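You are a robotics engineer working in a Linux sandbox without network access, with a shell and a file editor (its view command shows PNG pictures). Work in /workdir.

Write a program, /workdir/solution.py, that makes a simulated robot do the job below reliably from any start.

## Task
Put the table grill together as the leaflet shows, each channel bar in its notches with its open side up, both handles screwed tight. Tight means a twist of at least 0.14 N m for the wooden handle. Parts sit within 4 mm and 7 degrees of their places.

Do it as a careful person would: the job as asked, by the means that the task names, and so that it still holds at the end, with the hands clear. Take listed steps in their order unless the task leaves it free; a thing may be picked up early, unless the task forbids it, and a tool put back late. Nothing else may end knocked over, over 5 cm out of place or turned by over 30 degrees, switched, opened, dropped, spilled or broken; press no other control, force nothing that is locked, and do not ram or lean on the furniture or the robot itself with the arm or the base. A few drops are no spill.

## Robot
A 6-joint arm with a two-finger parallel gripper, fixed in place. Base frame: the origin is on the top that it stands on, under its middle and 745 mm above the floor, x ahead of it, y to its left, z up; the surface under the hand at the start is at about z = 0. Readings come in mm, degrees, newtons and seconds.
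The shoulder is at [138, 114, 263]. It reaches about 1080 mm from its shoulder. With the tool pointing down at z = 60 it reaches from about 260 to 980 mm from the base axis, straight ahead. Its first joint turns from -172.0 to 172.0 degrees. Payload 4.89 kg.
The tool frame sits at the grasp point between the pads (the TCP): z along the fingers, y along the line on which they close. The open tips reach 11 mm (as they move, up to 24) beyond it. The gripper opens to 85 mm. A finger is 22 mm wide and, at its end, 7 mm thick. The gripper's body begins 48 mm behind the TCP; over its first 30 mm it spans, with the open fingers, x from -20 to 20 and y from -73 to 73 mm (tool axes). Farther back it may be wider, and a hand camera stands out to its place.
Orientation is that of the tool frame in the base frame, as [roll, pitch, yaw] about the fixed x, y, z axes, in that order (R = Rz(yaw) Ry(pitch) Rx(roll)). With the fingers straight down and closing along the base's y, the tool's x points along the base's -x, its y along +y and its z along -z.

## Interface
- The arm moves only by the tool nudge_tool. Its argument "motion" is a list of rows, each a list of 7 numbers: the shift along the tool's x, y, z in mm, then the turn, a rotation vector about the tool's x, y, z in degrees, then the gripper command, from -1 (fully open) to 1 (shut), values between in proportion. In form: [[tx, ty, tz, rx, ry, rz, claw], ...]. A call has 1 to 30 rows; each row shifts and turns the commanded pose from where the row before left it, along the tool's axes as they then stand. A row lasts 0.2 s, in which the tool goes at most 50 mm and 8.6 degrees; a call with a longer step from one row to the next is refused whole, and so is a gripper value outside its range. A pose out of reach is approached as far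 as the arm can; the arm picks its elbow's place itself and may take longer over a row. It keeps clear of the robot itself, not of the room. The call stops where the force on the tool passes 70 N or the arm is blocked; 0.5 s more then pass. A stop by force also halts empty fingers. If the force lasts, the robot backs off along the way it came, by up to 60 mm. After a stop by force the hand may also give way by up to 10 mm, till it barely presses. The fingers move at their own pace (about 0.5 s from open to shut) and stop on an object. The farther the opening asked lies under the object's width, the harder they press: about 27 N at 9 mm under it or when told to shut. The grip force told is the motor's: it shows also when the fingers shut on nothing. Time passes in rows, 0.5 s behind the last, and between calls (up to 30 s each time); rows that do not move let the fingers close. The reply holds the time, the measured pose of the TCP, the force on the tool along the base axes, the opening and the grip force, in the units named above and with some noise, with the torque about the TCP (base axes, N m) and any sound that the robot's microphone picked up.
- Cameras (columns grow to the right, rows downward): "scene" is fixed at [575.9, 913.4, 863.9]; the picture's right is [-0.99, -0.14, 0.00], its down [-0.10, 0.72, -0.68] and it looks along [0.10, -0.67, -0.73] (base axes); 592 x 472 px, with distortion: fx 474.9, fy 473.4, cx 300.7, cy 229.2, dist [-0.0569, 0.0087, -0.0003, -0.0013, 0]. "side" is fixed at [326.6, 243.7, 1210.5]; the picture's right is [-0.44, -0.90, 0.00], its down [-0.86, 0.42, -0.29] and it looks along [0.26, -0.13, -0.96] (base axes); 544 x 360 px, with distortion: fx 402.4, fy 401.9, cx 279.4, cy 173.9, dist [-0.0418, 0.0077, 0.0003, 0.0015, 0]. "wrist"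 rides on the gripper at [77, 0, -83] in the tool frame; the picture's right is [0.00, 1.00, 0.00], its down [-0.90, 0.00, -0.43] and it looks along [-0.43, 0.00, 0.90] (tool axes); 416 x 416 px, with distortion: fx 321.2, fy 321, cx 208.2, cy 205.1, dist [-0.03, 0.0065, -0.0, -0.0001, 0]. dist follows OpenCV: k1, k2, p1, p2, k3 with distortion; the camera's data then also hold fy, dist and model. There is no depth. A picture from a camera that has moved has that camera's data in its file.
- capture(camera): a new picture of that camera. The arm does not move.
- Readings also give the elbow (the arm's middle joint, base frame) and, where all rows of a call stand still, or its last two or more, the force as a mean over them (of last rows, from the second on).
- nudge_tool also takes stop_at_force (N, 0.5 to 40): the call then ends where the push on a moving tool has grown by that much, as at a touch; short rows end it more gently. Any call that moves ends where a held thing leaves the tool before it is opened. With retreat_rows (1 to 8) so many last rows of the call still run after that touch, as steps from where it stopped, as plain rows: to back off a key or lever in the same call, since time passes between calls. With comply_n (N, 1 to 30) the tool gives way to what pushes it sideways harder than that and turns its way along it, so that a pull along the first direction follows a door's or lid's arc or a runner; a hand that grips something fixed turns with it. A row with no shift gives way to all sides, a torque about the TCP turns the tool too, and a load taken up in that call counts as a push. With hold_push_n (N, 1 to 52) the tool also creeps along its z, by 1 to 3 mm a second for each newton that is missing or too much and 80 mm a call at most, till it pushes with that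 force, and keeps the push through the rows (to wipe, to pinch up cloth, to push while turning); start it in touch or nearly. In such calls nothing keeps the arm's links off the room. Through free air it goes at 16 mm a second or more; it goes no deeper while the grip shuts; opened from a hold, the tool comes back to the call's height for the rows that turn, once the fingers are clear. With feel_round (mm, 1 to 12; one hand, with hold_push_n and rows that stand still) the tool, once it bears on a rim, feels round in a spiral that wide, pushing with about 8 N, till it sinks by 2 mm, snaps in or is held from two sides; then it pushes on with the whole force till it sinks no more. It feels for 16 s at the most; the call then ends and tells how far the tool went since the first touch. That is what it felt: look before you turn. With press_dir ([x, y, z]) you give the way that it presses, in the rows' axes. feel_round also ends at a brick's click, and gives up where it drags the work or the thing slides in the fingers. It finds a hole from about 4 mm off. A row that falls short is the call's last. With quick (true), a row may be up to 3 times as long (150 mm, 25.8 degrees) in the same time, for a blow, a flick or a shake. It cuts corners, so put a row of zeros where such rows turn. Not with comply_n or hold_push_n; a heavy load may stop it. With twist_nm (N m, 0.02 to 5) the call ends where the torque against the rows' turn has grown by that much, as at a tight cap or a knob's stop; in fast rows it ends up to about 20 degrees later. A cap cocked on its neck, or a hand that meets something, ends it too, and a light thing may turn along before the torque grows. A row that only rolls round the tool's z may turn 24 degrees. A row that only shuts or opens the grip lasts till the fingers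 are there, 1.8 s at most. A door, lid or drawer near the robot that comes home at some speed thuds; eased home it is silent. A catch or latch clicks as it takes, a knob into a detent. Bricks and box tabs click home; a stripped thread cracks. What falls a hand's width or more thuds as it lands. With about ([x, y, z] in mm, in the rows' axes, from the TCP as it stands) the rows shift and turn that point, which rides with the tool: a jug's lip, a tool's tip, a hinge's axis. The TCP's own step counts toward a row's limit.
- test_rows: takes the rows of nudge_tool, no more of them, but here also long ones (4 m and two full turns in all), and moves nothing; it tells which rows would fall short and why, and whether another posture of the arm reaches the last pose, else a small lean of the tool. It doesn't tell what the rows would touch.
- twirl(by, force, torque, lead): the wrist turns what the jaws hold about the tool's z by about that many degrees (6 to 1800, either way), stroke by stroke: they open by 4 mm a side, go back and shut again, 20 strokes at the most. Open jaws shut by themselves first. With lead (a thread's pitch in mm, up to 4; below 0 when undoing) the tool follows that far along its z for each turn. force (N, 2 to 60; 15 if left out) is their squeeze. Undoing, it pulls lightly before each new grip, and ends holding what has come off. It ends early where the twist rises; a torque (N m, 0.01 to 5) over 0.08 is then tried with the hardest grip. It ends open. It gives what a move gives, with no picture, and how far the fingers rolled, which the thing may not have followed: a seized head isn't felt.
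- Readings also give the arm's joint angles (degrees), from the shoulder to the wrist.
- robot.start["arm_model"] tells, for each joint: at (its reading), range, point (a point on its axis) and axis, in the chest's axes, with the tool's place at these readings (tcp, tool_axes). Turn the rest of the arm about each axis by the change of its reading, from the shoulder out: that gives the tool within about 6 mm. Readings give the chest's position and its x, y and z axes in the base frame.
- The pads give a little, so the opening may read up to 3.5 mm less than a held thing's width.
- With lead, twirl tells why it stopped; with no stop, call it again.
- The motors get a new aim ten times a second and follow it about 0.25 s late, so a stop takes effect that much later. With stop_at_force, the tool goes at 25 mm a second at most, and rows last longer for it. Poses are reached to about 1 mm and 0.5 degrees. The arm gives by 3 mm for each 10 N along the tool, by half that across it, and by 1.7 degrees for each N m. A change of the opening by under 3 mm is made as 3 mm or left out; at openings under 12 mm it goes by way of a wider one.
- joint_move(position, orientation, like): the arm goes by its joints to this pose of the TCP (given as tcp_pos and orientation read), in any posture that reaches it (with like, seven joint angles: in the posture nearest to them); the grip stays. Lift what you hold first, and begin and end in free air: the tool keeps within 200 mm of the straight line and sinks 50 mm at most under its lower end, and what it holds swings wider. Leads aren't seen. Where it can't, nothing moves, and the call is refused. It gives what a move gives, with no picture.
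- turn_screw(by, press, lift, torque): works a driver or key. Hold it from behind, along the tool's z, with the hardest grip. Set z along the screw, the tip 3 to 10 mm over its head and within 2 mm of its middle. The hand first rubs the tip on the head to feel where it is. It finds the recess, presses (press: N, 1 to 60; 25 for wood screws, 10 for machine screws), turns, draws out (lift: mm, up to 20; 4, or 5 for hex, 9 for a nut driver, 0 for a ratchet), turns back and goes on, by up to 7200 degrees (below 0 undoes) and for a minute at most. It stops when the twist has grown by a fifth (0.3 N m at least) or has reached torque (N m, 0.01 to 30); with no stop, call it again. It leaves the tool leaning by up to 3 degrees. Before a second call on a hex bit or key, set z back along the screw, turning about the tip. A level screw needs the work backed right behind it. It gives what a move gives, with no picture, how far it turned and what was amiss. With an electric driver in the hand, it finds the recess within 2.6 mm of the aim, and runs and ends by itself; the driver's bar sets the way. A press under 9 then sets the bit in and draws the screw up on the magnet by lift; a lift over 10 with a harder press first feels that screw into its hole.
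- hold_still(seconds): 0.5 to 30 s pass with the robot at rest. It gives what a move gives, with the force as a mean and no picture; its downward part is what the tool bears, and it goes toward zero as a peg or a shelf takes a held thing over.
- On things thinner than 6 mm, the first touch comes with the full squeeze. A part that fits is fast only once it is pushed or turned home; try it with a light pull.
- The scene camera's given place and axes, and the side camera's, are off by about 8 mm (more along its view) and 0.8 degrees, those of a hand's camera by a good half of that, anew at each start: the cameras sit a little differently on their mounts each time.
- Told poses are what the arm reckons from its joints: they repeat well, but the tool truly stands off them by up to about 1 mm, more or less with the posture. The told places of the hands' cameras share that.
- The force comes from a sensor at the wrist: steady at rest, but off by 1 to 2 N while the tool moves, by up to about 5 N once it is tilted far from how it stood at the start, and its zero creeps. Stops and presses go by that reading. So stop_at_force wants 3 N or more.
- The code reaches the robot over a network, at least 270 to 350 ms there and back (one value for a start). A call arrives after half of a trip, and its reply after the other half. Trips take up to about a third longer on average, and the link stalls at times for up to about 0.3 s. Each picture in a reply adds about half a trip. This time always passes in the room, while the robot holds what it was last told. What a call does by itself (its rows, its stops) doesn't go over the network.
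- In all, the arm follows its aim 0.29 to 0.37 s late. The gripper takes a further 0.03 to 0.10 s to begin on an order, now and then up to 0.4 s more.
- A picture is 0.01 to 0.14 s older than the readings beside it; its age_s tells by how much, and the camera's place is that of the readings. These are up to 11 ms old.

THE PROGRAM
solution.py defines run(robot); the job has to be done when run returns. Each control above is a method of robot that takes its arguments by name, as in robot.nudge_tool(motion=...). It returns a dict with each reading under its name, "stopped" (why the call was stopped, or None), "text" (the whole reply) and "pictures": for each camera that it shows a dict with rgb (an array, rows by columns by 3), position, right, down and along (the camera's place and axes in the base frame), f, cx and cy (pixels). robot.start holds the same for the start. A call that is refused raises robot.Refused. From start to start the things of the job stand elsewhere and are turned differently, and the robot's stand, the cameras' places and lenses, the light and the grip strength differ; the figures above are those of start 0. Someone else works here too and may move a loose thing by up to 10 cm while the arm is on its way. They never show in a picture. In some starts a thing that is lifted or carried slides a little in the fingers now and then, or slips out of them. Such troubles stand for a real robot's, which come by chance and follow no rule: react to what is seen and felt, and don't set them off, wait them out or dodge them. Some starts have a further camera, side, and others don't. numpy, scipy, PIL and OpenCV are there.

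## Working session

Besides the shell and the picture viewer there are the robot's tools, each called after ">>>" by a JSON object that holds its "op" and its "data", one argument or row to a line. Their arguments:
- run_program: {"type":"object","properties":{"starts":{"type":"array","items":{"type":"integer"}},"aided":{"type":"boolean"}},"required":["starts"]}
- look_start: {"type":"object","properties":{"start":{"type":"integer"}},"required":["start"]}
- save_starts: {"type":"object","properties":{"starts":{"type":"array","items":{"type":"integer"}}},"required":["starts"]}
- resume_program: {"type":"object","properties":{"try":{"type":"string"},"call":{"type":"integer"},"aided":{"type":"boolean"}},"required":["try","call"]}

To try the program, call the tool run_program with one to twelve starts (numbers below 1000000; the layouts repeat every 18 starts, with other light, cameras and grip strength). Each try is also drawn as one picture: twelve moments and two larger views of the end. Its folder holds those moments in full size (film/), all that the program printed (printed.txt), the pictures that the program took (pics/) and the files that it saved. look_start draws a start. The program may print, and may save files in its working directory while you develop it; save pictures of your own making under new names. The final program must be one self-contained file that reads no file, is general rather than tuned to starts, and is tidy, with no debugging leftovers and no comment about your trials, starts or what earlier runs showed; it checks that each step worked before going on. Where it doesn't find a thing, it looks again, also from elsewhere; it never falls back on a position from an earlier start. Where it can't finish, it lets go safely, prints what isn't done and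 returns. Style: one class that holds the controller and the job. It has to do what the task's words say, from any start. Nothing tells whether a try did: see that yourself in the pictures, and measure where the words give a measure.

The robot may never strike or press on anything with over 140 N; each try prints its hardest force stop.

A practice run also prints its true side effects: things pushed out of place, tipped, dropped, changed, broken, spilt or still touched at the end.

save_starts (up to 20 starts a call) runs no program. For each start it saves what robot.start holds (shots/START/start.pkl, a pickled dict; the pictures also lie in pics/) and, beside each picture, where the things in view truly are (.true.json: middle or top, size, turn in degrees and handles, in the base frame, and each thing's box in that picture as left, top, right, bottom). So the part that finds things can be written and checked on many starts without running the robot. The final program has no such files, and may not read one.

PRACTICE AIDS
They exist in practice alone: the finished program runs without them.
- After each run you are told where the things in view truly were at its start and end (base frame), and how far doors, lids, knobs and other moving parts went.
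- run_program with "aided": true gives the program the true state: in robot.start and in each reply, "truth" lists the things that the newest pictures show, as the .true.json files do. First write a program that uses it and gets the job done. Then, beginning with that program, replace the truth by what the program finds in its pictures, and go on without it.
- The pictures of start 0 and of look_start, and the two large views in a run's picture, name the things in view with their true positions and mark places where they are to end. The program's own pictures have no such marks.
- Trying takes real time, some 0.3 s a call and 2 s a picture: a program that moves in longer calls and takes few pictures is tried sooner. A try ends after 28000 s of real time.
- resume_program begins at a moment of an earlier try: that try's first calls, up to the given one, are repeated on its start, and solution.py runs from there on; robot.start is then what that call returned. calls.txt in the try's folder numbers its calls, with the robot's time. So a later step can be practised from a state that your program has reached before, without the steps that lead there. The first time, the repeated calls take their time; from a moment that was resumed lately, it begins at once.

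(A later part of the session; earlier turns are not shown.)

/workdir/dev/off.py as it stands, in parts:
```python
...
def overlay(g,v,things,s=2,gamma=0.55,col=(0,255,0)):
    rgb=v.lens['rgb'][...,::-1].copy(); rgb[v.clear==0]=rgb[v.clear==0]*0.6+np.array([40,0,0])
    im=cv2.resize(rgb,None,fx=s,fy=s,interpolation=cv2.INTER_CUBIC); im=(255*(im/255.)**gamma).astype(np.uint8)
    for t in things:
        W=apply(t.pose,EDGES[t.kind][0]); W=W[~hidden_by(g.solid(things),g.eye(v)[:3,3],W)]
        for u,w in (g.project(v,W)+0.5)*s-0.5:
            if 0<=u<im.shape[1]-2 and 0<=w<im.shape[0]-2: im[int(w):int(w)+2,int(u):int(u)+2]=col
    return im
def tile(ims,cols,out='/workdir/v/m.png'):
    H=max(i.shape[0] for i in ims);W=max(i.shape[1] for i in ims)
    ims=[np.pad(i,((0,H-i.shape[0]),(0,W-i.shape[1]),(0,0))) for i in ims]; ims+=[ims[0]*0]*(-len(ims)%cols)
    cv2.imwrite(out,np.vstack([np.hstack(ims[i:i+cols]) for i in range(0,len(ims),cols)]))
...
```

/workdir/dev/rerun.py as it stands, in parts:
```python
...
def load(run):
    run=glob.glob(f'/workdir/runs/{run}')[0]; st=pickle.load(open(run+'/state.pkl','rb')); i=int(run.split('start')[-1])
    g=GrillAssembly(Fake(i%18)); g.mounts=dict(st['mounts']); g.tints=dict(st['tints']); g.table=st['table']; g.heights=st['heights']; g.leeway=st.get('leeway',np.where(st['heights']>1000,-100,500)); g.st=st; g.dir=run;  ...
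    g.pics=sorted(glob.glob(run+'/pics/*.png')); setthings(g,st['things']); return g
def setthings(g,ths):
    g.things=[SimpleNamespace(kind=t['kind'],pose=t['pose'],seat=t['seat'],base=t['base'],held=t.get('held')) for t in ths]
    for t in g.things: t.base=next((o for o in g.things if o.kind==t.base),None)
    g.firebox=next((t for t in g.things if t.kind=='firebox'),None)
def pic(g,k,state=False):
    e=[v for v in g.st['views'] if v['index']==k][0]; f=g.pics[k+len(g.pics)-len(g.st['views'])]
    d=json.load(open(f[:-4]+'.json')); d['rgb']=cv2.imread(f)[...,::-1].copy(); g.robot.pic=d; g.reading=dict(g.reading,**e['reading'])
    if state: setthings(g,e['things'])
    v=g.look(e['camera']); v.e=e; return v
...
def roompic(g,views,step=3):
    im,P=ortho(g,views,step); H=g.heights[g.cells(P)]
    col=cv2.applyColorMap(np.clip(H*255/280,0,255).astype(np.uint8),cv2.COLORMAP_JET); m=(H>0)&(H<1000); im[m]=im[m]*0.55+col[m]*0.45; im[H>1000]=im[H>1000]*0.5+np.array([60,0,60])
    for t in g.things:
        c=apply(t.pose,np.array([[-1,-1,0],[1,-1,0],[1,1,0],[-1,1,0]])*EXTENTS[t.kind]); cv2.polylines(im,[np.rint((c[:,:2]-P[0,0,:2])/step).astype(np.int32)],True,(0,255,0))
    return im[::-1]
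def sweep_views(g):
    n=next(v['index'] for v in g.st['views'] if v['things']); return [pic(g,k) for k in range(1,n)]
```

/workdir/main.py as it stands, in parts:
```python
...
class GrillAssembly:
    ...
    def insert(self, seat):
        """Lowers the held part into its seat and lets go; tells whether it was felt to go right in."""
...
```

>>> {"op": "run_program", "data": {
  "starts": [0,1,2,3,5,6,7,9,14,15,16,17],
  "aided": true
}}

```text
start 0: the program ran to its end; ended at 1656 s after 765 calls; force stops 0; side effects: none; picture: runs/019_start0/film.png
truly, at the start (base frame, mm): table grill firebox middle [585.0, 119.0, 51.0], turned -140.0 degrees; ember pan middle [299.0, -302.0, 21.0], turned -53.0 degrees; grease gutter middle [484.0, 251.0, 9.0], turned -135.0 degrees; notched rail middle [415.0, -76.0, 26.0], turned -47.0 degrees; notched rail middle [384.0, -105.0, 26.0], turned -47.0 degrees; wind shield middle [354.0, -134.0, 49.0], turned -47.0 degrees; channel bar middle [741.0, 475.0, 8.0], turned -174.0 degrees; channel bar middle [487.0, 451.0, 8.0], turned -105.0 degrees; channel bar middle [854.0, 391.0, 8.0], turned -53.0 degrees; channel bar middle [923.0, 193.0, 8.0], turned -34.0 degrees; channel bar middle [817.0, 33.0, 8.0], turned 122.0 degrees; channel bar middle [914.0, 336.0, 8.0], turned -61.0 degrees; channel bar middle [1073.0, 282.0, 8.0], turned -144.0 degrees; channel bar middle [1046.0, 120.0, 8.0], turned 129.0 degrees; wooden handle middle [412.0, 349.0, 14.0], turned -63.0 degrees; wooden handle middle [305.0, 161.0, 14.0], turned -160.0 degrees
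truly, at the end (base frame, mm): table grill firebox middle [582.0, 122.0, 51.0], turned -140.0 degrees; ember pan middle [592.0, 110.0, 61.0], turned 41.0 degrees; grease gutter middle [529.0, 184.0, 77.0], turned 40.0 degrees; notched rail middle [621.0, 76.0, 92.0], turned 40.0 degrees; notched rail middle [559.0, 148.0, 87.0], turned 41.0 degrees; wind shield middle [643.0, 50.0, 116.0], turned 41.0 degrees; channel bar middle [596.0, 132.0, 104.0], turned 40.0 degrees; channel bar middle [667.0, 195.0, 104.0], turned 41.0 degrees; channel bar middle [546.0, 91.0, 104.0], turned -139.0 degrees; channel bar middle [571.0, 111.0, 104.0], turned -140.0 degrees; channel bar middle [619.0, 153.0, 104.0], turned 40.0 degrees; channel bar middle [521.0, 69.0, 104.0], turned 40.0 degrees; channel bar middle [643.0, 174.0, 104.0], turned -139.0 degrees; channel bar middle [496.0, 49.0, 104.0], turned -140.0 degrees; wooden handle middle [726.0, 227.0, 93.0], turned 80.0 degrees; wooden handle middle [455.0, -4.0, 93.0], turned 56.0 degrees
grease gutter: the firebox is not where it was
front rail: something holds it down
front rail: something holds it down
the grill is put together
VERDICT OK 0 worst 2.1

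start 1: the program ran to its end; ended at 1836 s after 902 calls; force stops 0; side effects: none; picture: runs/019_start1/film.png
truly, at the start (base frame, mm): table grill firebox middle [400.0, -330.0, 51.0], turned -180.0 degrees; ember pan middle [-88.0, -335.0, 21.0], turned -165.0 degrees; grease gutter middle [304.0, -92.0, 9.0], turned -7.0 degrees; notched rail middle [162.0, -390.0, 26.0], turned -89.0 degrees; notched rail middle [120.0, -390.0, 26.0], turned -89.0 degrees; wind shield middle [78.0, -391.0, 49.0], turned -89.0 degrees; channel bar middle [683.0, -171.0, 8.0], turned -150.0 degrees; channel bar middle [774.0, -310.0, 8.0], turned -79.0 degrees; channel bar middle [857.0, -404.0, 8.0], turned -102.0 degrees; channel bar middle [746.0, -626.0, 8.0], turned 89.0 degrees; channel bar middle [625.0, -476.0, 8.0], turned 1.0 degrees; channel bar middle [764.0, -507.0, 8.0], turned -68.0 degrees; channel bar middle [393.0, -528.0, 8.0], turned 82.0 degrees; channel bar middle [568.0, -555.0, 8.0], turned -165.0 degrees; wooden handle middle [474.0, -166.0, 14.0], turned -167.0 degrees; wooden handle middle [324.0, -474.0, 14.0], turned 172.0 degrees
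truly, at the end (base frame, mm): table grill firebox middle [400.0, -329.0, 51.0], turned 180.0 degrees; ember pan middle [400.0, -345.0, 61.0], turned 180.0 degrees; grease gutter middle [401.0, -246.0, 77.0], turned 0.0 degrees; notched rail middle [399.0, -389.0, 92.0], turned 0.0 degrees; notched rail middle [400.0, -294.0, 87.0], turned 0.0 degrees; wind shield middle [400.0, -423.0, 116.0], turned 0.0 degrees; channel bar middle [479.0, -329.0, 104.0], turned -1.0 degrees; channel bar middle [383.0, -329.0, 104.0], turned -1.0 degrees; channel bar middle [288.0, -327.0, 104.0], turned 180.0 degrees; channel bar middle [352.0, -330.0, 104.0], turned -1.0 degrees; channel bar middle [448.0, -328.0, 104.0], turned 179.0 degrees; channel bar middle [319.0, -328.0, 104.0], turned 0.0 degrees; channel bar middle [512.0, -330.0, 104.0], turned 179.0 degrees; channel bar middle [415.0, -328.0, 104.0], turned 0.0 degrees; wooden handle middle [222.0, -342.0, 93.0], turned -59.0 degrees; wooden handle middle [578.0, -343.0, 93.0], turned 30.0 degrees
ember pan: it slipped out of the fingers
ember pan: the arm did not arrive: out of reach
ember pan: the arm did not arrive: out of reach
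ember pan: the arm did not arrive: out of reach
channel bar 6: it slipped out of the fingers
channel bar 6: the fingers did not shut on it
the grill is put together
VERDICT OK 0 worst 1.6

start 2: the program ran to its end; ended at 1240 s after 529 calls; force stops 0; side effects: none; picture: runs/019_start2/film.png
truly, at the start (base frame, mm): table grill firebox middle [400.0, -330.0, 51.0], turned -180.0 degrees; ember pan middle [-77.0, -440.0, 21.0], turned 170.0 degrees; grease gutter middle [402.0, -57.0, 9.0], turned -92.0 degrees; notched rail middle [167.0, -413.0, 26.0], turned -92.0 degrees; notched rail middle [125.0, -411.0, 26.0], turned -92.0 degrees; wind shield middle [83.0, -409.0, 49.0], turned -92.0 degrees; channel bar middle [662.0, -128.0, 8.0], turned -24.0 degrees; channel bar middle [785.0, -309.0, 8.0], turned -102.0 degrees; channel bar middle [543.0, -537.0, 8.0], turned 92.0 degrees; channel bar middle [703.0, -383.0, 8.0], turned -98.0 degrees; channel bar middle [754.0, -435.0, 8.0], turned -90.0 degrees; channel bar middle [695.0, -486.0, 8.0], turned 80.0 degrees; channel bar middle [666.0, -701.0, 8.0], turned 78.0 degrees; channel bar middle [783.0, -583.0, 8.0], turned -96.0 degrees; wooden handle middle [505.0, -152.0, 14.0], turned -130.0 degrees; wooden handle middle [377.0, -497.0, 14.0], turned 146.0 degrees
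truly, at the end (base frame, mm): table grill firebox middle [400.0, -329.0, 51.0], turned 180.0 degrees; ember pan middle [400.0, -344.0, 61.0], turned -180.0 degrees; grease gutter middle [399.0, -246.0, 77.0], turned 0.0 degrees; notched rail middle [399.0, -388.0, 92.0], turned 0.0 degrees; notched rail middle [399.0, -294.0, 87.0], turned 0.0 degrees; wind shield middle [399.0, -423.0, 116.0], turned 0.0 degrees; channel bar middle [512.0, -329.0, 104.0], turned -180.0 degrees; channel bar middle [416.0, -329.0, 104.0], turned 0.0 degrees; channel bar middle [479.0, -328.0, 104.0], turned 0.0 degrees; channel bar middle [448.0, -328.0, 104.0], turned 0.0 degrees; channel bar middle [351.0, -329.0, 104.0], turned 0.0 degrees; channel bar middle [384.0, -330.0, 104.0], turned 0.0 degrees; channel bar middle [319.0, -330.0, 104.0], turned -1.0 degrees; channel bar middle [287.0, -328.0, 104.0], turned 0.0 degrees; wooden handle middle [222.0, -342.0, 93.0], turned -16.0 degrees; wooden handle middle [578.0, -342.0, 93.0], turned -23.0 degrees
the grill is put together
VERDICT OK 0 worst 1.7

start 3: the program ran to its end; ended at 1239 s after 510 calls; force stops 0; side effects: none; picture: runs/019_start3/film.png
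truly, at the start (base frame, mm): table grill firebox middle [487.0, -324.0, 51.0], turned 178.0 degrees; ember pan middle [-6.0, -400.0, 21.0], turned 165.0 degrees; grease gutter middle [362.0, -49.0, 9.0], turned 171.0 degrees; notched rail middle [242.0, -390.0, 26.0], turned -87.0 degrees; notched rail middle [200.0, -392.0, 26.0], turned -87.0 degrees; wind shield middle [159.0, -394.0, 49.0], turned -87.0 degrees; channel bar middle [915.0, -203.0, 8.0], turned 140.0 degrees; channel bar middle [724.0, -363.0, 8.0], turned 177.0 degrees; channel bar middle [836.0, -340.0, 8.0], turned -83.0 degrees; channel bar middle [861.0, -394.0, 8.0], turned -83.0 degrees; channel bar middle [845.0, -448.0, 8.0], turned -81.0 degrees; channel bar middle [554.0, -529.0, 8.0], turned 135.0 degrees; channel bar middle [780.0, -643.0, 8.0], turned 99.0 degrees; channel bar middle [866.0, -540.0, 8.0], turned 96.0 degrees; wooden handle middle [740.0, -116.0, 14.0], turned 177.0 degrees; wooden handle middle [381.0, -531.0, 14.0], turned 22.0 degrees
truly, at the end (base frame, mm): table grill firebox middle [486.0, -323.0, 51.0], turned 178.0 degrees; ember pan middle [486.0, -339.0, 61.0], turned 178.0 degrees; grease gutter middle [489.0, -240.0, 77.0], turned 178.0 degrees; notched rail middle [484.0, -383.0, 92.0], turned -2.0 degrees; notched rail middle [488.0, -289.0, 87.0], turned -2.0 degrees; wind shield middle [482.0, -417.0, 116.0], turned -2.0 degrees; channel bar middle [503.0, -325.0, 104.0], turned -2.0 degrees; channel bar middle [567.0, -326.0, 104.0], turned 178.0 degrees; channel bar middle [535.0, -327.0, 104.0], turned 178.0 degrees; channel bar middle [470.0, -324.0, 104.0], turned 178.0 degrees; channel bar middle [438.0, -321.0, 104.0], turned -2.0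 degrees; channel bar middle [598.0, -329.0, 104.0], turned -2.0 degrees; channel bar middle [406.0, -320.0, 104.0], turned 178.0 degrees; channel bar middle [374.0, -319.0, 104.0], turned 178.0 degrees; wooden handle middle [664.0, -342.0, 93.0], turned 128.0 degrees; wooden handle middle [308.0, -330.0, 93.0], turned 31.0 degrees
the grill is put together
VERDICT OK 0 worst 2.9

start 5: the program ran to its end; ended at 1185 s after 528 calls; force stops 0; side effects: none; picture: runs/019_start5/film.png
truly, at the start (base frame, mm): table grill firebox middle [350.0, -510.0, 51.0], turned -85.0 degrees; ember pan middle [301.0, -919.0, 21.0], turned 0.0 degrees; grease gutter middle [59.0, -437.0, 9.0], turned -55.0 degrees; notched rail middle [395.0, -746.0, 26.0], turned 0.0 degrees; notched rail middle [395.0, -788.0, 26.0], turned 0.0 degrees; wind shield middle [395.0, -830.0, 49.0], turned 0.0 degrees; channel bar middle [295.0, -181.0, 8.0], turned 6.0 degrees; channel bar middle [421.0, -163.0, 8.0], turned 19.0 degrees; channel bar middle [232.0, -115.0, 8.0], turned -167.0 degrees; channel bar middle [474.0, -280.0, 8.0], turned -92.0 degrees; channel bar middle [338.0, -189.0, 8.0], turned -179.0 degrees; channel bar middle [485.0, -155.0, 8.0], turned 0.0 degrees; channel bar middle [643.0, -113.0, 8.0], turned -99.0 degrees; channel bar middle [660.0, -308.0, 8.0], turned -176.0 degrees; wooden handle middle [156.0, -251.0, 14.0], turned -41.0 degrees; wooden handle middle [99.0, -838.0, 14.0], turned -144.0 degrees
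truly, at the end (base frame, mm): table grill firebox middle [350.0, -510.0, 51.0], turned -85.0 degrees; ember pan middle [365.0, -508.0, 61.0], turned -85.0 degrees; grease gutter middle [268.0, -518.0, 77.0], turned 95.0 degrees; notched rail middle [315.0, -513.0, 87.0], turned -85.0 degrees; notched rail middle [409.0, -505.0, 92.0], turned 95.0 degrees; wind shield middle [443.0, -502.0, 116.0], turned 95.0 degrees; channel bar middle [342.0, -431.0, 104.0], turned 95.0 degrees; channel bar middle [348.0, -494.0, 104.0], turned -85.0 degrees; channel bar middle [340.0, -399.0, 104.0], turned -85.0 degrees; channel bar middle [354.0, -558.0, 104.0], turned 95.0 degrees; channel bar middle [346.0, -462.0, 104.0], turned -85.0 degrees; channel bar middle [352.0, -526.0, 104.0], turned -85.0 degrees; channel bar middle [357.0, -589.0, 104.0], turned 95.0 degrees; channel bar middle [359.0, -622.0, 104.0], turned 95.0 degrees; wooden handle middle [380.0, -686.0, 93.0], turned 134.0 degrees; wooden handle middle [346.0, -331.0, 93.0], turned 132.0 degrees
the grill is put together
VERDICT OK 0 worst 1.5

start 6: the program ran to its end; ended at 1332 s after 559 calls; force stops 0; side effects: none; picture: runs/019_start6/film.png
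truly, at the start (base frame, mm): table grill firebox middle [497.0, -319.0, 51.0], turned 179.0 degrees; ember pan middle [33.0, -347.0, 21.0], turned -90.0 degrees; grease gutter middle [481.0, -163.0, 9.0], turned -180.0 degrees; notched rail middle [260.0, -399.0, 26.0], turned -94.0 degrees; notched rail middle [218.0, -396.0, 26.0], turned -94.0 degrees; wind shield middle [176.0, -393.0, 49.0], turned -94.0 degrees; channel bar middle [806.0, -274.0, 8.0], turned 118.0 degrees; channel bar middle [788.0, -114.0, 8.0], turned 109.0 degrees; channel bar middle [722.0, -671.0, 8.0], turned -71.0 degrees; channel bar middle [938.0, -247.0, 8.0], turned -166.0 degrees; channel bar middle [887.0, -395.0, 8.0], turned -101.0 degrees; channel bar middle [805.0, -446.0, 8.0], turned 91.0 degrees; channel bar middle [568.0, -551.0, 8.0], turned 23.0 degrees; channel bar middle [710.0, -553.0, 8.0], turned -74.0 degrees; wooden handle middle [753.0, -379.0, 14.0], turned -76.0 degrees; wooden handle middle [441.0, -77.0, 14.0], turned 130.0 degrees
truly, at the end (base frame, mm): table grill firebox middle [497.0, -318.0, 51.0], turned 180.0 degrees; ember pan middle [496.0, -333.0, 61.0], turned 0.0 degrees; grease gutter middle [497.0, -236.0, 77.0], turned 0.0 degrees; notched rail middle [497.0, -378.0, 92.0], turned 0.0 degrees; notched rail middle [498.0, -283.0, 87.0], turned 0.0 degrees; wind shield middle [497.0, -412.0, 116.0], turned 0.0 degrees; channel bar middle [545.0, -318.0, 104.0], turned 0.0 degrees; channel bar middle [610.0, -317.0, 104.0], turned 0.0 degrees; channel bar middle [385.0, -316.0, 104.0], turned 0.0 degrees; channel bar middle [450.0, -318.0, 104.0], turned 0.0 degrees; channel bar middle [418.0, -318.0, 104.0], turned 0.0 degrees;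 channel bar middle [482.0, -319.0, 104.0], turned 0.0 degrees; channel bar middle [577.0, -321.0, 104.0], turned 180.0 degrees; channel bar middle [514.0, -318.0, 104.0], turned 180.0 degrees; wooden handle middle [675.0, -332.0, 93.0], turned 34.0 degrees; wooden handle middle [319.0, -330.0, 93.0], turned 96.0 degrees
the grill is put together
VERDICT OK 0 worst 3.4

start 7: the program ran to its end; ended at 2027 s after 1104 calls; force stops 0; side effects: none; picture: runs/019_start7/film.png
truly, at the start (base frame, mm): table grill firebox middle [307.0, -456.0, 51.0], turned -90.0 degrees; ember pan middle [316.0, -933.0, 21.0], turned 9.0 degrees; grease gutter middle [18.0, -560.0, 9.0], turned -83.0 degrees; notched rail middle [399.0, -727.0, 26.0], turned -15.0 degrees; notched rail middle [388.0, -768.0, 26.0], turned -15.0 degrees; wind shield middle [377.0, -808.0, 49.0], turned -15.0 degrees; channel bar middle [84.0, -287.0, 8.0], turned -176.0 degrees; channel bar middle [274.0, -75.0, 8.0], turned 26.0 degrees; channel bar middle [348.0, -155.0, 8.0], turned 1.0 degrees; channel bar middle [399.0, -135.0, 8.0], turned 176.0 degrees; channel bar middle [449.0, -137.0, 8.0], turned 1.0 degrees; channel bar middle [487.0, -192.0, 8.0], turned -2.0 degrees; channel bar middle [585.0, -372.0, 8.0], turned 114.0 degrees; channel bar middle [603.0, -174.0, 8.0], turned -45.0 degrees; wooden handle middle [182.0, -194.0, 14.0], turned 111.0 degrees; wooden handle middle [67.0, -760.0, 14.0], turned -153.0 degrees
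truly, at the end (base frame, mm): table grill firebox middle [307.0, -456.0, 51.0], turned -90.0 degrees; ember pan middle [322.0, -455.0, 61.0], turned -90.0 degrees; grease gutter middle [223.0, -456.0, 77.0], turned -90.0 degrees; notched rail middle [272.0, -455.0, 87.0], turned -90.0 degrees; notched rail middle [367.0, -454.0, 92.0], turned -90.0 degrees; wind shield middle [401.0, -454.0, 116.0], turned -90.0 degrees; channel bar middle [307.0, -407.0, 104.0], turned -90.0 degrees; channel bar middle [306.0, -375.0, 104.0], turned 90.0 degrees; channel bar middle [305.0, -342.0, 104.0], turned 91.0 degrees; channel bar middle [306.0, -438.0, 104.0], turned 90.0 degrees; channel bar middle [306.0, -470.0, 104.0], turned -90.0 degrees; channel bar middle [306.0, -503.0, 104.0], turned -90.0 degrees; channel bar middle [307.0, -566.0, 104.0], turned 90.0 degrees; channel bar middle [306.0, -535.0, 104.0], turned -90.0 degrees; wooden handle middle [321.0, -634.0, 93.0], turned 119.0 degrees; wooden handle middle [319.0, -278.0, 93.0], turned 71.0 degrees
right handle: the arm did not arrive: out of reach
right handle: the fingers did not shut on it
channel bar 1: no free way for the arm
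channel bar 1: no free way for the arm
channel bar 1: no free way for the arm
channel bar 1: it slipped out of the fingers
channel bar 3: the arm did not arrive: out of reach
channel bar 3: it slipped out of the fingers
the grill is put together
VERDICT OK 0 worst 2.6

start 9: the program ran to its end; ended at 1525 s after 667 calls; force stops 0; side effects: none; picture: runs/019_start9/film.png
truly, at the start (base frame, mm): table grill firebox middle [400.0, -330.0, 51.0], turned -180.0 degrees; ember pan middle [-63.0, -356.0, 21.0], turned -68.0 degrees; grease gutter middle [494.0, -43.0, 9.0], turned -9.0 degrees; notched rail middle [172.0, -393.0, 26.0], turned -90.0 degrees; notched rail middle [130.0, -394.0, 26.0], turned -90.0 degrees; wind shield middle [88.0, -394.0, 49.0], turned -90.0 degrees; channel bar middle [846.0, -151.0, 8.0], turned 170.0 degrees; channel bar middle [724.0, -264.0, 8.0], turned -70.0 degrees; channel bar middle [732.0, -332.0, 8.0], turned -87.0 degrees; channel bar middle [755.0, -390.0, 8.0], turned -80.0 degrees; channel bar middle [745.0, -441.0, 8.0], turned -90.0 degrees; channel bar middle [757.0, -485.0, 8.0], turned -89.0 degrees; channel bar middle [744.0, -647.0, 8.0], turned 158.0 degrees; channel bar middle [495.0, -630.0, 8.0], turned 124.0 degrees; wooden handle middle [309.0, -165.0, 14.0], turned -98.0 degrees; wooden handle middle [426.0, -134.0, 14.0], turned 98.0 degrees
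truly, at the end (base frame, mm): table grill firebox middle [400.0, -330.0, 51.0], turned 180.0 degrees; ember pan middle [399.0, -345.0, 65.0], turned -1.0 degrees; grease gutter middle [400.0, -247.0, 77.0], turned 0.0 degrees; notched rail middle [399.0, -390.0, 92.0], turned 0.0 degrees; notched rail middle [400.0, -295.0, 87.0], turned 0.0 degrees; wind shield middle [398.0, -424.0, 116.0], turned 0.0 degrees; channel bar middle [384.0, -330.0, 104.0], turned 180.0 degrees; channel bar middle [512.0, -331.0, 104.0], turned 180.0 degrees; channel bar middle [480.0, -330.0, 104.0], turned 180.0 degrees; channel bar middle [415.0, -331.0, 104.0], turned 180.0 degrees; channel bar middle [352.0, -330.0, 104.0], turned 180.0 degrees; channel bar middle [319.0, -330.0, 104.0], turned -1.0 degrees; channel bar middle [287.0, -331.0, 104.0], turned 0.0 degrees; channel bar middle [448.0, -330.0, 104.0], turned 0.0 degrees; wooden handle middle [222.0, -343.0, 93.0], turned 40.0 degrees; wooden handle middle [578.0, -343.0, 93.0], turned 33.0 degrees
grease gutter: the firebox is not where it was
grease gutter: the firebox is not where it was
the grill is put together
VERDICT ['ember pan [1. 0. 4.] t4'] 1 worst 2.1

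start 14: the program ran to its end; ended at 1864 s after 884 calls; force stops 0; side effects: none; picture: runs/019_start14/film.png
truly, at the start (base frame, mm): table grill firebox middle [553.0, -230.0, 51.0], turned 179.0 degrees; ember pan middle [99.0, -325.0, 21.0], turned -93.0 degrees; grease gutter middle [558.0, 36.0, 9.0], turned 121.0 degrees; notched rail middle [306.0, -291.0, 26.0], turned -94.0 degrees; notched rail middle [264.0, -288.0, 26.0], turned -94.0 degrees; wind shield middle [222.0, -285.0, 49.0], turned -94.0 degrees; channel bar middle [921.0, -36.0, 8.0], turned 2.0 degrees; channel bar middle [931.0, -179.0, 8.0], turned -84.0 degrees; channel bar middle [755.0, 17.0, 8.0], turned -126.0 degrees; channel bar middle [801.0, -559.0, 8.0], turned -176.0 degrees; channel bar middle [906.0, -268.0, 8.0], turned 59.0 degrees; channel bar middle [498.0, -404.0, 8.0], turned 96.0 degrees; channel bar middle [698.0, -574.0, 8.0], turned 143.0 degrees; channel bar middle [979.0, -463.0, 8.0], turned 0.0 degrees; wooden handle middle [843.0, -114.0, 14.0], turned 97.0 degrees; wooden handle middle [363.0, 29.0, 14.0], turned -87.0 degrees
truly, at the end (base frame, mm): table grill firebox middle [553.0, -228.0, 51.0], turned 179.0 degrees; ember pan middle [552.0, -244.0, 61.0], turned -1.0 degrees; grease gutter middle [555.0, -144.0, 77.0], turned 179.0 degrees; notched rail middle [551.0, -288.0, 92.0], turned -1.0 degrees; notched rail middle [553.0, -193.0, 87.0], turned -1.0 degrees; wind shield middle [551.0, -322.0, 116.0], turned -1.0 degrees; channel bar middle [536.0, -227.0, 104.0], turned 179.0 degrees; channel bar middle [472.0, -226.0, 104.0], turned 179.0 degrees; channel bar middle [633.0, -228.0, 104.0], turned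 -1.0 degrees; channel bar middle [441.0, -224.0, 104.0], turned -1.0 degrees; channel bar middle [505.0, -226.0, 104.0], turned 179.0 degrees; channel bar middle [665.0, -230.0, 104.0], turned 179.0 degrees; channel bar middle [569.0, -227.0, 104.0], turned -1.0 degrees; channel bar middle [600.0, -228.0, 104.0], turned -1.0 degrees; wooden handle middle [730.0, -244.0, 93.0], turned 43.0 degrees; wooden handle middle [374.0, -238.0, 93.0], turned -17.0 degrees
right handle: it slipped out of the fingers
grease gutter: the firebox is not where it was
grease gutter: the firebox is not where it was
channel bar 1: it slipped out of the fingers
channel bar 1: the fingers did not shut on it
the grill is put together
VERDICT OK 0 worst 1.7

start 15: the program ran to its end; ended at 2516 s after 1218 calls; force stops 0; side effects: none; picture: runs/019_start15/film.png
truly, at the start (base frame, mm): table grill firebox middle [550.0, -280.0, 51.0], turned -180.0 degrees; ember pan middle [58.0, -309.0, 21.0], turned -33.0 degrees; grease gutter middle [631.0, -125.0, 9.0], turned 1.0 degrees; notched rail middle [307.0, -294.0, 26.0], turned -93.0 degrees; notched rail middle [265.0, -292.0, 26.0], turned -93.0 degrees; wind shield middle [223.0, -290.0, 49.0], turned -93.0 degrees; channel bar middle [902.0, -200.0, 8.0], turned -96.0 degrees; channel bar middle [867.0, -243.0, 8.0], turned -89.0 degrees; channel bar middle [1005.0, -312.0, 8.0], turned 107.0 degrees; channel bar middle [830.0, 7.0, 8.0], turned 98.0 degrees; channel bar middle [891.0, -379.0, 8.0], turned -94.0 degrees; channel bar middle [892.0, -480.0, 8.0], turned 121.0 degrees; channel bar middle [677.0, -560.0, 8.0], turned -57.0 degrees; channel bar middle [872.0, -586.0, 8.0], turned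 82.0 degrees; wooden handle middle [631.0, -53.0, 14.0], turned -72.0 degrees; wooden handle middle [384.0, -121.0, 14.0], turned -123.0 degrees
truly, at the end (base frame, mm): table grill firebox middle [551.0, -280.0, 51.0], turned 180.0 degrees; ember pan middle [549.0, -296.0, 61.0], turned 0.0 degrees; grease gutter middle [551.0, -196.0, 77.0], turned 180.0 degrees; notched rail middle [550.0, -340.0, 92.0], turned 0.0 degrees; notched rail middle [551.0, -244.0, 87.0], turned 0.0 degrees; wind shield middle [550.0, -374.0, 116.0], turned 0.0 degrees; channel bar middle [567.0, -280.0, 104.0], turned -1.0 degrees; channel bar middle [599.0, -280.0, 104.0], turned 179.0 degrees; channel bar middle [471.0, -279.0, 104.0], turned 180.0 degrees; channel bar middle [663.0, -280.0, 104.0], turned 0.0 degrees; channel bar middle [535.0, -280.0, 104.0], turned -1.0 degrees; channel bar middle [503.0, -279.0, 104.0], turned 179.0 degrees; channel bar middle [631.0, -280.0, 104.0], turned 179.0 degrees; channel bar middle [872.0, -586.0, 8.0], turned 82.0 degrees; wooden handle middle [729.0, -294.0, 93.0], turned 37.0 degrees; wooden handle middle [373.0, -292.0, 93.0], turned 40.0 degrees
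getting ready: there is no way to grip the bar
getting ready: there is no way to grip the bar
getting ready: there is no way to grip the bar
right handle: the fingers met something
right handle: the fingers met something
channel bar 8: there is no way to grip the bar
channel bar 8: there is no way to grip the bar
channel bar 8: there is no way to grip the bar
channel bar 8: there is no way to grip the bar
channel bar 8: there is no way to grip the bar
channel bar 8: there is no way to grip the bar
channel bar 8: there is no way to grip the bar
channel bar 8: there is no way to grip the bar
channel bar 8: there is no way to grip the bar
channel bar 8: there is no way to grip the bar
not done: channel bar 8
VERDICT ['channel bar 8 [-32.  -1.   0.] t3'] 1 worst 2.3

start 16: the program ran to its end; ended at 1388 s after 576 calls; force stops 0; side effects: none; picture: runs/019_start16/film.png
truly, at the start (base frame, mm): table grill firebox middle [513.0, 45.0, 51.0], turned -135.0 degrees; ember pan middle [248.0, -338.0, 21.0], turned -20.0 degrees; grease gutter middle [293.0, 229.0, 9.0], turned 38.0 degrees; notched rail middle [384.0, -159.0, 26.0], turned -40.0 degrees; notched rail middle [357.0, -191.0, 26.0], turned -40.0 degrees; wind shield middle [330.0, -223.0, 49.0], turned -40.0 degrees; channel bar middle [736.0, 256.0, 8.0], turned -170.0 degrees; channel bar middle [684.0, 18.0, 8.0], turned -48.0 degrees; channel bar middle [577.0, 443.0, 8.0], turned -45.0 degrees; channel bar middle [928.0, 73.0, 8.0], turned 115.0 degrees; channel bar middle [791.0, -84.0, 8.0], turned 107.0 degrees; channel bar middle [876.0, 138.0, 8.0], turned -57.0 degrees; channel bar middle [918.0, 273.0, 8.0], turned -37.0 degrees; channel bar middle [737.0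, 4.0, 8.0], turned 130.0 degrees; wooden handle middle [854.0, 360.0, 14.0], turned -64.0 degrees; wooden handle middle [385.0, 177.0, 14.0], turned 142.0 degrees
truly, at the end (base frame, mm): table grill firebox middle [513.0, 46.0, 51.0], turned -135.0 degrees; ember pan middle [524.0, 35.0, 61.0], turned 45.0 degrees; grease gutter middle [454.0, 104.0, 77.0], turned -135.0 degrees; notched rail middle [556.0, 3.0, 92.0], turned 45.0 degrees; notched rail middle [488.0, 70.0, 87.0], turned 45.0 degrees; wind shield middle [579.0, -21.0, 116.0], turned 45.0 degrees; channel bar middle [524.0, 58.0, 104.0], turned 45.0 degrees; channel bar middle [591.0, 126.0, 104.0], turned -135.0 degrees; channel bar middle [570.0, 102.0, 104.0], turned -135.0 degrees; channel bar middle [456.0, -11.0, 104.0], turned 45.0 degrees; channel bar middle [501.0, 35.0, 104.0], turned 45.0 degrees; channel bar middle [479.0, 12.0, 104.0], turned 45.0 degrees; channel bar middle [435.0, -34.0, 104.0], turned 45.0 degrees; channel bar middle [546.0, 81.0, 104.0], turned 45.0 degrees; wooden handle middle [648.0, 161.0, 93.0], turned 84.0 degrees; wooden handle middle [395.0, -89.0, 93.0], turned 85.0 degrees
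the grill is put together
VERDICT OK 0 worst 1.8

start 17: the program ran to its end; ended at 1545 s after 686 calls; force stops 0; side effects: none; picture: runs/019_start17/film.png
truly, at the start (base frame, mm): table grill firebox middle [533.0, -322.0, 51.0], turned -176.0 degrees; ember pan middle [73.0, -298.0, 21.0], turned -91.0 degrees; grease gutter middle [322.0, -83.0, 9.0], turned 20.0 degrees; notched rail middle [288.0, -366.0, 26.0], turned -86.0 degrees; notched rail middle [246.0, -369.0, 26.0], turned -86.0 degrees; wind shield middle [204.0, -372.0, 49.0], turned -86.0 degrees; channel bar middle [745.0, -106.0, 8.0], turned 81.0 degrees; channel bar middle [843.0, -262.0, 8.0], turned -93.0 degrees; channel bar middle [899.0, -196.0, 8.0], turned 105.0 degrees; channel bar middle [920.0, -323.0, 8.0], turned -87.0 degrees; channel bar middle [643.0, -535.0, 8.0], turned 136.0 degrees; channel bar middle [858.0, -460.0, 8.0], turned 66.0 degrees; channel bar middle [844.0, -569.0, 8.0], turned 81.0 degrees; channel bar middle [831.0, -662.0, 8.0], turned 94.0 degrees; wooden handle middle [788.0, -366.0, 14.0], turned 166.0 degrees; wooden handle middle [599.0, -108.0, 14.0], turned 56.0 degrees
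truly, at the end (base frame, mm): table grill firebox middle [532.0, -320.0, 51.0], turned -177.0 degrees; ember pan middle [532.0, -336.0, 61.0], turned 3.0 degrees; grease gutter middle [528.0, -237.0, 77.0], turned -177.0 degrees; notched rail middle [535.0, -380.0, 92.0], turned 3.0 degrees; notched rail middle [530.0, -285.0, 87.0], turned 3.0 degrees; wind shield middle [537.0, -414.0, 116.0], turned 3.0 degrees; channel bar middle [644.0, -313.0, 104.0], turned -177.0 degrees; channel bar middle [548.0, -319.0, 104.0], turned 3.0 degrees; channel bar middle [516.0, -321.0, 104.0], turned 3.0 degrees; channel bar middle [483.0, -323.0, 104.0], turned 3.0 degrees; channel bar middle [579.0, -317.0, 104.0], turned 3.0 degrees; channel bar middle [452.0, -324.0, 104.0], turned -177.0 degrees; channel bar middle [420.0, -325.0, 104.0], turned -177.0 degrees; channel bar middle [612.0, -314.0, 104.0], turned -177.0 degrees; wooden handle middle [711.0, -323.0, 93.0], turned 50.0 degrees; wooden handle middle [355.0, -343.0, 93.0], turned 39.0 degrees
getting ready: there is no way to grip the bar
getting ready: the fingers did not shut on it
getting ready: it slipped out of the fingers
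the grill is put together
VERDICT OK 0 worst 1.4
```

```bash
cd /workdir && python3 dev/ins.py 019_start9 | cut -c1-260 | head -14; python3 dev/ins.py 019_start0 | cut -c1-260 | sed -n '6,18p'; grep -h "held pan\|lowered pan" runs/019*/log.txt | cut -c1-130
```

```text
== 019_start9
p-1 TAKE_ST
p15 upright low [-0.5, -0.4, -0.1]
p17 upright | held [-0.4, 0.8, 0.2] -5.8 t0 fb [0.1, 0.4] low [0.1, 0.7, 4.1]
p22 upright low [1.7, 0.6, 0.3]
p24 upright | held [0.1, -0.1, 0.0] 0.7 t0 fb [0.6, 0.3] low [0.1, 0.0, 4.1]
p29 pan | held [-1.6, -0.5, -0.2] 0.0 t1 fb [0.7, 0.6] fit 2.4,-1.3,0.4 low [-1.2, 0.4, 3.5] -> insert False
p34 gutter -> is_there False !! advance ('the firebox is not where it was') low [-0.8, -0.2, 0.0]
p37 TAKE_ST
p52 gutter -> is_there False !! advance ('the firebox is not where it was') low [0.6, -0.1, 0.3]
p55 TAKE_ST
p70 gutter | held [-1.1, -0.3, 0.1] -0.1 t1 fb [0.1, 0.3] fit -0.0,-0.9,-1.9 low [-0.4, -0.3, 0.3]
p75 rail | held [-0.6, -1.3, -0.2] 0.0 t0 fb [0.5, 0.5] fit 1.2,0.2,0.1 FR:sank low [1.9, -1.2, -0.5]
p80 rail | held [-0.3, -0.2, -0.6] -0.2 t0 fb [0.7, 0.7] fit 0.6,-0.2,0.4 low [0.1, 0.0, -0.6]
p26 upright low [2.1, -0.2, -0.5]
p28 upright | held [-0.3, -0.4, -0.6] -6.5 t0 fb [0.6, 0.3] low [0.5, -0.2, 4.0]
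p33 pan | held [-1.2, 0.6, -0.2] 0.1 t0 fb [-0.3, 0.7] fit 0.5,-1.1,-0.1 low [-1.0, 0.3, -1.0]
p38 gutter -> is_there False !! advance ('the firebox is not where it was') low [0.4, -0.3, 0.3]
p41 TAKE_ST
p56 gutter | held [0.2, 0.5, -0.2] -0.4 t0 fb [-0.5, 1.1] fit 0.0,2.6,2.2 low [-0.0, -0.2, 0.6]
p61 rail | held [-1.5, 0.6, 0.7] 0.4 t0 fb [-0.1, 1.7] fit 0.9,-0.6,1.0 low [-0.3, -1.1, 2.2] -> insert False -> is_seated False
p66 rail !! advance ('something holds it down')
p67 TAKE_ST
p82 rail !! advance ('something holds it down')
p83 TAKE_ST
p98 rail | held [-1.3, -0.4, -1.2] -0.5 t1 fb [-0.1, 1.3] fit 0.4,0.6,0.7 FR:sank low [-0.3, -1.4, -1.2]
p102 rail | held [-0.9, 0.2, -0.2] -0.1 t0 fb [-0.2, 1.5] fit 1.6,0.1,0.6 FR:sank low [-0.8, -1.1, -0.2]
[207 568s p36]    held pan ERR [-1.2  0.6 -0.2] 0.1 tilt 0 fb ERR [-0.3  0.7 -0.5] 0.5 tilt 0
[209 576s p36]    lowered pan [-1.   0.3 -1.   0.1  0.   0.1]
[251 642s p50]    lowered pan [-0.1 -0.3  0.4  0.1 -0.1  0.3]
[317 756s p67]    lowered pan [ 0.1 -1.   0.4  0.   0.  -0. ]
[383 872s p84]    lowered pan [-0.2 -0.5 -0.   0.1 -0.  -0.4]
[448 980s p102]    held pan ERR [ 0.9 -0.3 -0.7] -0.4 tilt 0 fb ERR [ 0.8  0.2 -0.5] -0.4 tilt 0
[450 989s p102]    lowered pan [ 0.7  0.  -0.6 -0.1 -0.   0. ]
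[272 701s p53]    held pan ERR [ 2.5 -0.   0.1] 0.1 tilt 16 fb ERR [ 0.2 -0.8 -0.5] 0.2 tilt 0
[274 711s p53]    lowered pan [ 0.5  0.9 -0.2  0.  -0.6  0.2]
[450 999s p114]    held pan ERR [6.6 1.3 2.2] -0.4 tilt 24 fb ERR [ 0.2 -0.2 -0.5] -0.5 tilt 0
[454 1017s p114]    lowered pan [ 0.8  1.6  2.3 -0.1  1.2 -0.1]
[173 522s p32]    held pan ERR [-0.5 -0.2  0.1] -0.2 tilt 0 fb ERR [ 0.5 -0.5 -0.5] 0.4 tilt 0
[176 532s p32]    lowered pan [ 0.3 -0.2  3.9 -0.3  0.4  0. ]
[197 569s p36]    held pan ERR [ 0.7 -0.5  2.4] 0.2 tilt 1 fb ERR [ 0.8 -1.  -0.5] 0.4 tilt 0
[201 588s p36]    lowered pan [-1.2  0.7  1.4 -0.6  1.3 -0.3]
[342 827s p82]    held pan ERR [6.8 0.2 1.8] 0.3 tilt 37 fb ERR [ 0.2 -0.1 -0.5] 0.3 tilt 0
[344 835s p82]    lowered pan [-0.   1.   1.9  0.1 -0.   0. ]
[183 515s p34]    held pan ERR [ 1.4  0.  -0.4] -0.0 tilt 0 fb ERR [ 1.1 -0.3 -0.5] 0.0 tilt 0
[185 523s p34]    lowered pan [ 0.4  0.2  3.8 -0.   0.2  0.4]
[166 518s p32]    held pan ERR [-0.6 -0.4 -0.5] 0.4 tilt 0 fb ERR [ 0.1  0.9 -0.5] 0.1 tilt 0
[168 526s p32]    lowered pan [-0.8 -0.3 -0.7 -0.  -0.1 -0. ]
[165 485s p32]    held pan ERR [ 0.8 -0.2  0.6] 0.5 tilt 0 fb ERR [ 0.5  0.  -0.5] 0.3 tilt 0
[168 495s p32]    lowered pan [-0.  -0.3  3.8 -0.2  0.2  0. ]
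[189 530s p36]    held pan ERR [ 0.9 -0.1 -0.5] -0.1 tilt 1 fb ERR [ 0.5 -0.  -0.5] 0.3 tilt 0
[191 538s p36]    lowered pan [ 0.3  0.4 -0.8  0.  -0.4  0.1]
[165 496s p32]    held pan ERR [-0.5  0.2  0. ] 0.6 tilt 0 fb ERR [ 0.4  0.1 -0.5] -0.1 tilt 0
[167 505s p32]    lowered pan [ 0.4  0.5 -0.6  0.2  0.   0.2]
[371 732s p67]    held pan ERR [-0.6 -0.2 -0.5] 0.5 tilt 0 fb ERR [-0.6  0.1 -0.5] 0.2 tilt 0
[373 741s p67]    lowered pan [-0.4 -0.7 -0.6 -0.   0.  -0.2]
[170 506s p32]    held pan ERR [-1.6 -0.5 -0.2] 0.0 tilt 1 fb ERR [ 0.7  0.6 -0.5] -0.2 tilt 0
[173 516s p32]    lowered pan [-1.2  0.4  3.5  0.5  0.4 -0.4]
```

```bash
cd /workdir && for s in 0 9 14; do echo == $s; grep -B3 "!! advance RuntimeError('the firebox is not" runs/019_start$s/log.txt | grep -v '!!' | cut -c1-170; done; echo; grep -h "fit firebox 1" runs/019*/log.txt | sed -E 's/.*q=([0-9.]+).*/\1/' | sort -n | head -30 | tr '\n' ' '; echo; grep -h "fit firebox 2" runs/019*/log.txt | sed -E 's/.*q=([0-9.]+).*/\1/' | sort -n | head -20 | tr '\n' ' '; echo; grep -B3 "!! .*out of reach" runs/019_start{1,7}/log.txt | grep -v "advance\|take_stock" | cut -c1-250 | sed 's/runs.019_//' | head -30
```

```text
== 0
[233 623s p41]    fit firebox 1 q=0.00 moved [ 0.  0.  0.  0.  0. -0.] ERR [-0.2  1.2 -0.5] 0.6 tilt 0
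[233 623s p41]  -> is_there False
== 9
[196 556s p37]    fit firebox 1 q=0.00 moved [ 0.  0.  0.  0.  0. -0.] ERR [ 0.6  0.6 -0.5] -0.2 tilt 0
[196 556s p37]  -> is_there False
--
[265 685s p55]    fit firebox 1 q=0.00 moved [0. 0. 0. 0. 0. 0.] ERR [ 0.3  0.3 -0.5] -0.2 tilt 0
[265 685s p55]  -> is_there False
== 14
[297 750s p58]    fit firebox 1 q=0.00 moved [0. 0. 0. 0. 0. 0.] ERR [ 0.4 -1.1 -0.5] 0.2 tilt 0
[297 750s p58]  -> is_there False
--
[366 878s p76]    fit firebox 1 q=0.00 moved [ 0.  0.  0.  0.  0. -0.] ERR [ 0.  -1.1 -0.5] 0.2 tilt 0
[366 878s p76]  -> is_there False

0.00 0.00 0.00 0.00 0.00 0.36 0.37 0.39 0.40 0.40 0.40 0.41 0.41 0.42 0.44 0.44 0.45 0.45 0.45 0.45 0.45 0.45 0.45 0.46 0.46 0.46 0.46 0.46 0.46 0.46 
0.40 0.41 0.42 0.43 0.44 0.44 0.44 0.44 0.44 0.45 0.46 0.46 0.46 0.46 0.47 0.47 0.47 0.48 0.48 0.48 
start1/log.txt-[243 619s p50]    fit pan 1 q=0.49 moved [-1.3  0.2 -0.8  0.   0.   0.1] ERR [-1.  -0.2 -0.8] -0.4 tilt 0
start1/log.txt-[245 625s p50]    shut 6.1 30.5 [-0.5, 1.4, 2.5]
start1/log.txt-[247 630s p50]    nudge_tool []  [-77.4, -336.5, 196.1] F [-0.3, 1.3, -1.4] [-0.16, -0.17, 0.11] gap 6.1 {'out of reach, approached as far as the arm can': "row 5 (row 5: the arm would meet the robot's body; short by 29.0 mm a
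start1/log.txt:[247 630s p50] !! insert RuntimeError('the arm did not arrive: out of reach')
--
start1/log.txt-[309 734s p67]    fit pan 1 q=0.49 moved [-1.7  0.1 -0.7  0.   0.   0. ] ERR [-0.2  0.2 -0.7] -0.6 tilt 0
start1/log.txt-[311 739s p67]    shut 6.1 30.4 [-0.9, 1.4, 2.3]
start1/log.txt-[313 745s p67]    nudge_tool []  [-76.7, -337.5, 231.7] F [-0.8, 1.0, -1.1] [-0.15, -0.25, 0.08] gap 6.1 {'out of reach, approached as far as the arm can': "row 6 (row 6: the arm would meet the robot's body; short by 20.0 mm a
start1/log.txt:[313 745s p67] !! insert RuntimeError('the arm did not arrive: out of reach')
--
start1/log.txt-[375 849s p84]    fit pan 1 q=0.49 moved [-1.4 -0.2 -0.7  0.   0.   0.1] ERR [ 0.3 -0.6 -0.7] 0.3 tilt 0
start1/log.txt-[377 854s p84]    shut 6.1 29.7 [-0.7, 1.3, 2.3]
start1/log.txt-[379 860s p84]    nudge_tool []  [-75.7, -336.3, 254.2] F [-0.8, 1.6, -1.1] [-0.18, -0.25, 0.11] gap 6.1 {'out of reach, approached as far as the arm can': "row 7 (row 7: the arm would meet the robot's body; short by 11.0 mm a
start1/log.txt:[379 860s p84] !! insert RuntimeError('the arm did not arrive: out of reach')
--
start7/log.txt-[53 92s p16]   plan handle 240 cost 0.0 x 12 z 30 tilt 30 mis [-0.  0. -0.] open 48 q [-84.  19. 145. 134.  97. -11.] [ -0.  38. 118. 156. 120. -90.] 0.1s
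start7/log.txt-[53 92s p16] PICK handle[ 183.7 -194.5    0. ]
start7/log.txt-[55 97s p16]    nudge_tool []  [186.2, -224.0, 97.5] F [-2.7, -1.5, 1.6] [0.08, -0.35, -0.19] gap 48.0 {'out of reach, approached as far as the arm can': "row 4 (row 4: the arm would meet the robot's body; short by 12.0 mm and
start7/log.txt:[55 97s p16] !! pick RuntimeError('the arm did not arrive: out of reach')
--
start7/log.txt-[806 1490s p169]    fit bar 1 q=0.55 moved [ 0.2 -0.7  0.1  0.   0.   0.1] ERR [ 1.1 -1.3  0.1] -0.1 tilt 0
start7/log.txt-[808 1496s p169]    shut 16.8 20.5 [-1.6, -1.0, 1.6]
start7/log.txt-[810 1500s p169]    nudge_tool []  [84.8, -293.8, 138.3] F [-1.6, -1.6, -1.8] [0.05, -0.09, -0.05] gap 16.8 {'out of reach, approached as far as the arm can': "row 3 (row 3: the arm would meet the robot's body; short by 4.0 mm
start7/log.txt:[810 1500s p169] !! insert RuntimeError('the arm did not arrive: out of reach')
```

```bash
cd /workdir/dev && cat > /tmp/d4.py <<'E'
import sys; sys.path.insert(0,'/workdir/dev')
from rerun import *
ims=[]
for r in ['019_start15','019_start17']:
    g=load(r); vs=sweep_views(g); setthings(g,[v for v in g.st['views'] if len(v['things'])>10][0]['things']); ims.append(cv2.resize(roompic(g,vs,2.5),(640,640))); print(g.shoulder,g.table)
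g=load('019_start9'); v=pic(g,37,True); ims.append(overlay(g,v,[g.firebox],1.5))
for k in (12,33,34): v=pic(g,k,True); ims.append(overlay(g,v,[t for t in g.things if t.kind=='pan' and k>30],1.55,0.45))
tile(ims,3)
E
python3 /tmp/d4.py; cd ..; grep -A3 "lowered pan" runs/019_start9/log.txt | cut -c1-150; grep "plan\|FIND" runs/019_start17/log.txt | head -12 | cut -c1-190
```

```text
[ 60.    0.  263.1] [[   0. -650.    0.  560.]
 [ 445.    0.    0. -285.]
 [   0.    0.    1.    0.]
 [   0.    0.    0.    1.]]
[ 59.9   0.  262.9] [[   0.  -640.     0.   509.9]
 [ 445.     0.     0.  -285. ]
 [   0.     0.     1.     0. ]
 [   0.     0.     0.     1. ]]
[173 516s p32]    lowered pan [-1.2  0.4  3.5  0.5  0.4 -0.4]
[175 520s p32]  -> insert False
[182 530s p34]    fit firebox 2 q=0.55 moved [-0.1  0.   0.   0.   0.   0. ] ERR [ 0.6  0.6 -0.5] -0.2 tilt 0
[182 530s p34]    fit pan 2 q=0.48 moved [ 1.6 -0.1 -0.1 -0.1 -0.1  0. ] ERR [ 0.1  0.8 -0.1] 0.4 tilt 4
[47 78s p15] FIND bar[ 832.1 -662.2    0. ]
[50 92s p16]   plan bar 164 NONE 8.5s
[97 172s p31] FIND bar[ 830.1 -662.7    0. ]
[102 185s p32]   plan bar 168 cost 11.4 x 51 z 34 tilt 45 mis [-24.7  -0.   24.7] open 51 q [-48.  90.  19. 153.  78. 167.] [-6. 68. 43. 67. 95. -5.] 7.0s
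[156 278s p48] FIND bar[ 837.9 -628.6    0. ]
[161 291s p49]   plan bar 168 cost 0.2 x 28 z 36 tilt 20 mis [ 0. -0. -0.] open 32 q [-48.  77.  31. 128.  84. 164.] [-7. 61. 54. 96. 92. -6.] 0.2s
[220 401s p65] FIND handle[ 598.9 -109.     0. ]
[226 415s p66]   plan handle 240 cost 0.0 x -17 z 28 tilt 45 mis [0. 0. 0.] open 48 q [ -8.  46.  97. 120. 129. -55.] [ -30.   36.  116.  126.   52. -129.] 0.1s
[241 458s p67] FIND upright[579.9  40.    0. ]
[249 467s p68]   plan upright 12 cost 0.0 x 0 z 44 tilt 0 mis [ 0.  0. -0.] open 50 q [-10.  30. 121. 151.  90.  50.] [ -67.   15.  130.  145.   90. -130.] 0.1s
[275 611s p72] FIND handle[ 787.9 -367.     0. ]
[282 616s p73]   plan handle 240 cost 6.2 x -8 z 30 tilt -20 mis [10.3 -0.  28.2] open 65 q [-35.  55.  81. 156.  93.   8.] [-7. 62. 68. 60. 97. -3.] 7.0s
```

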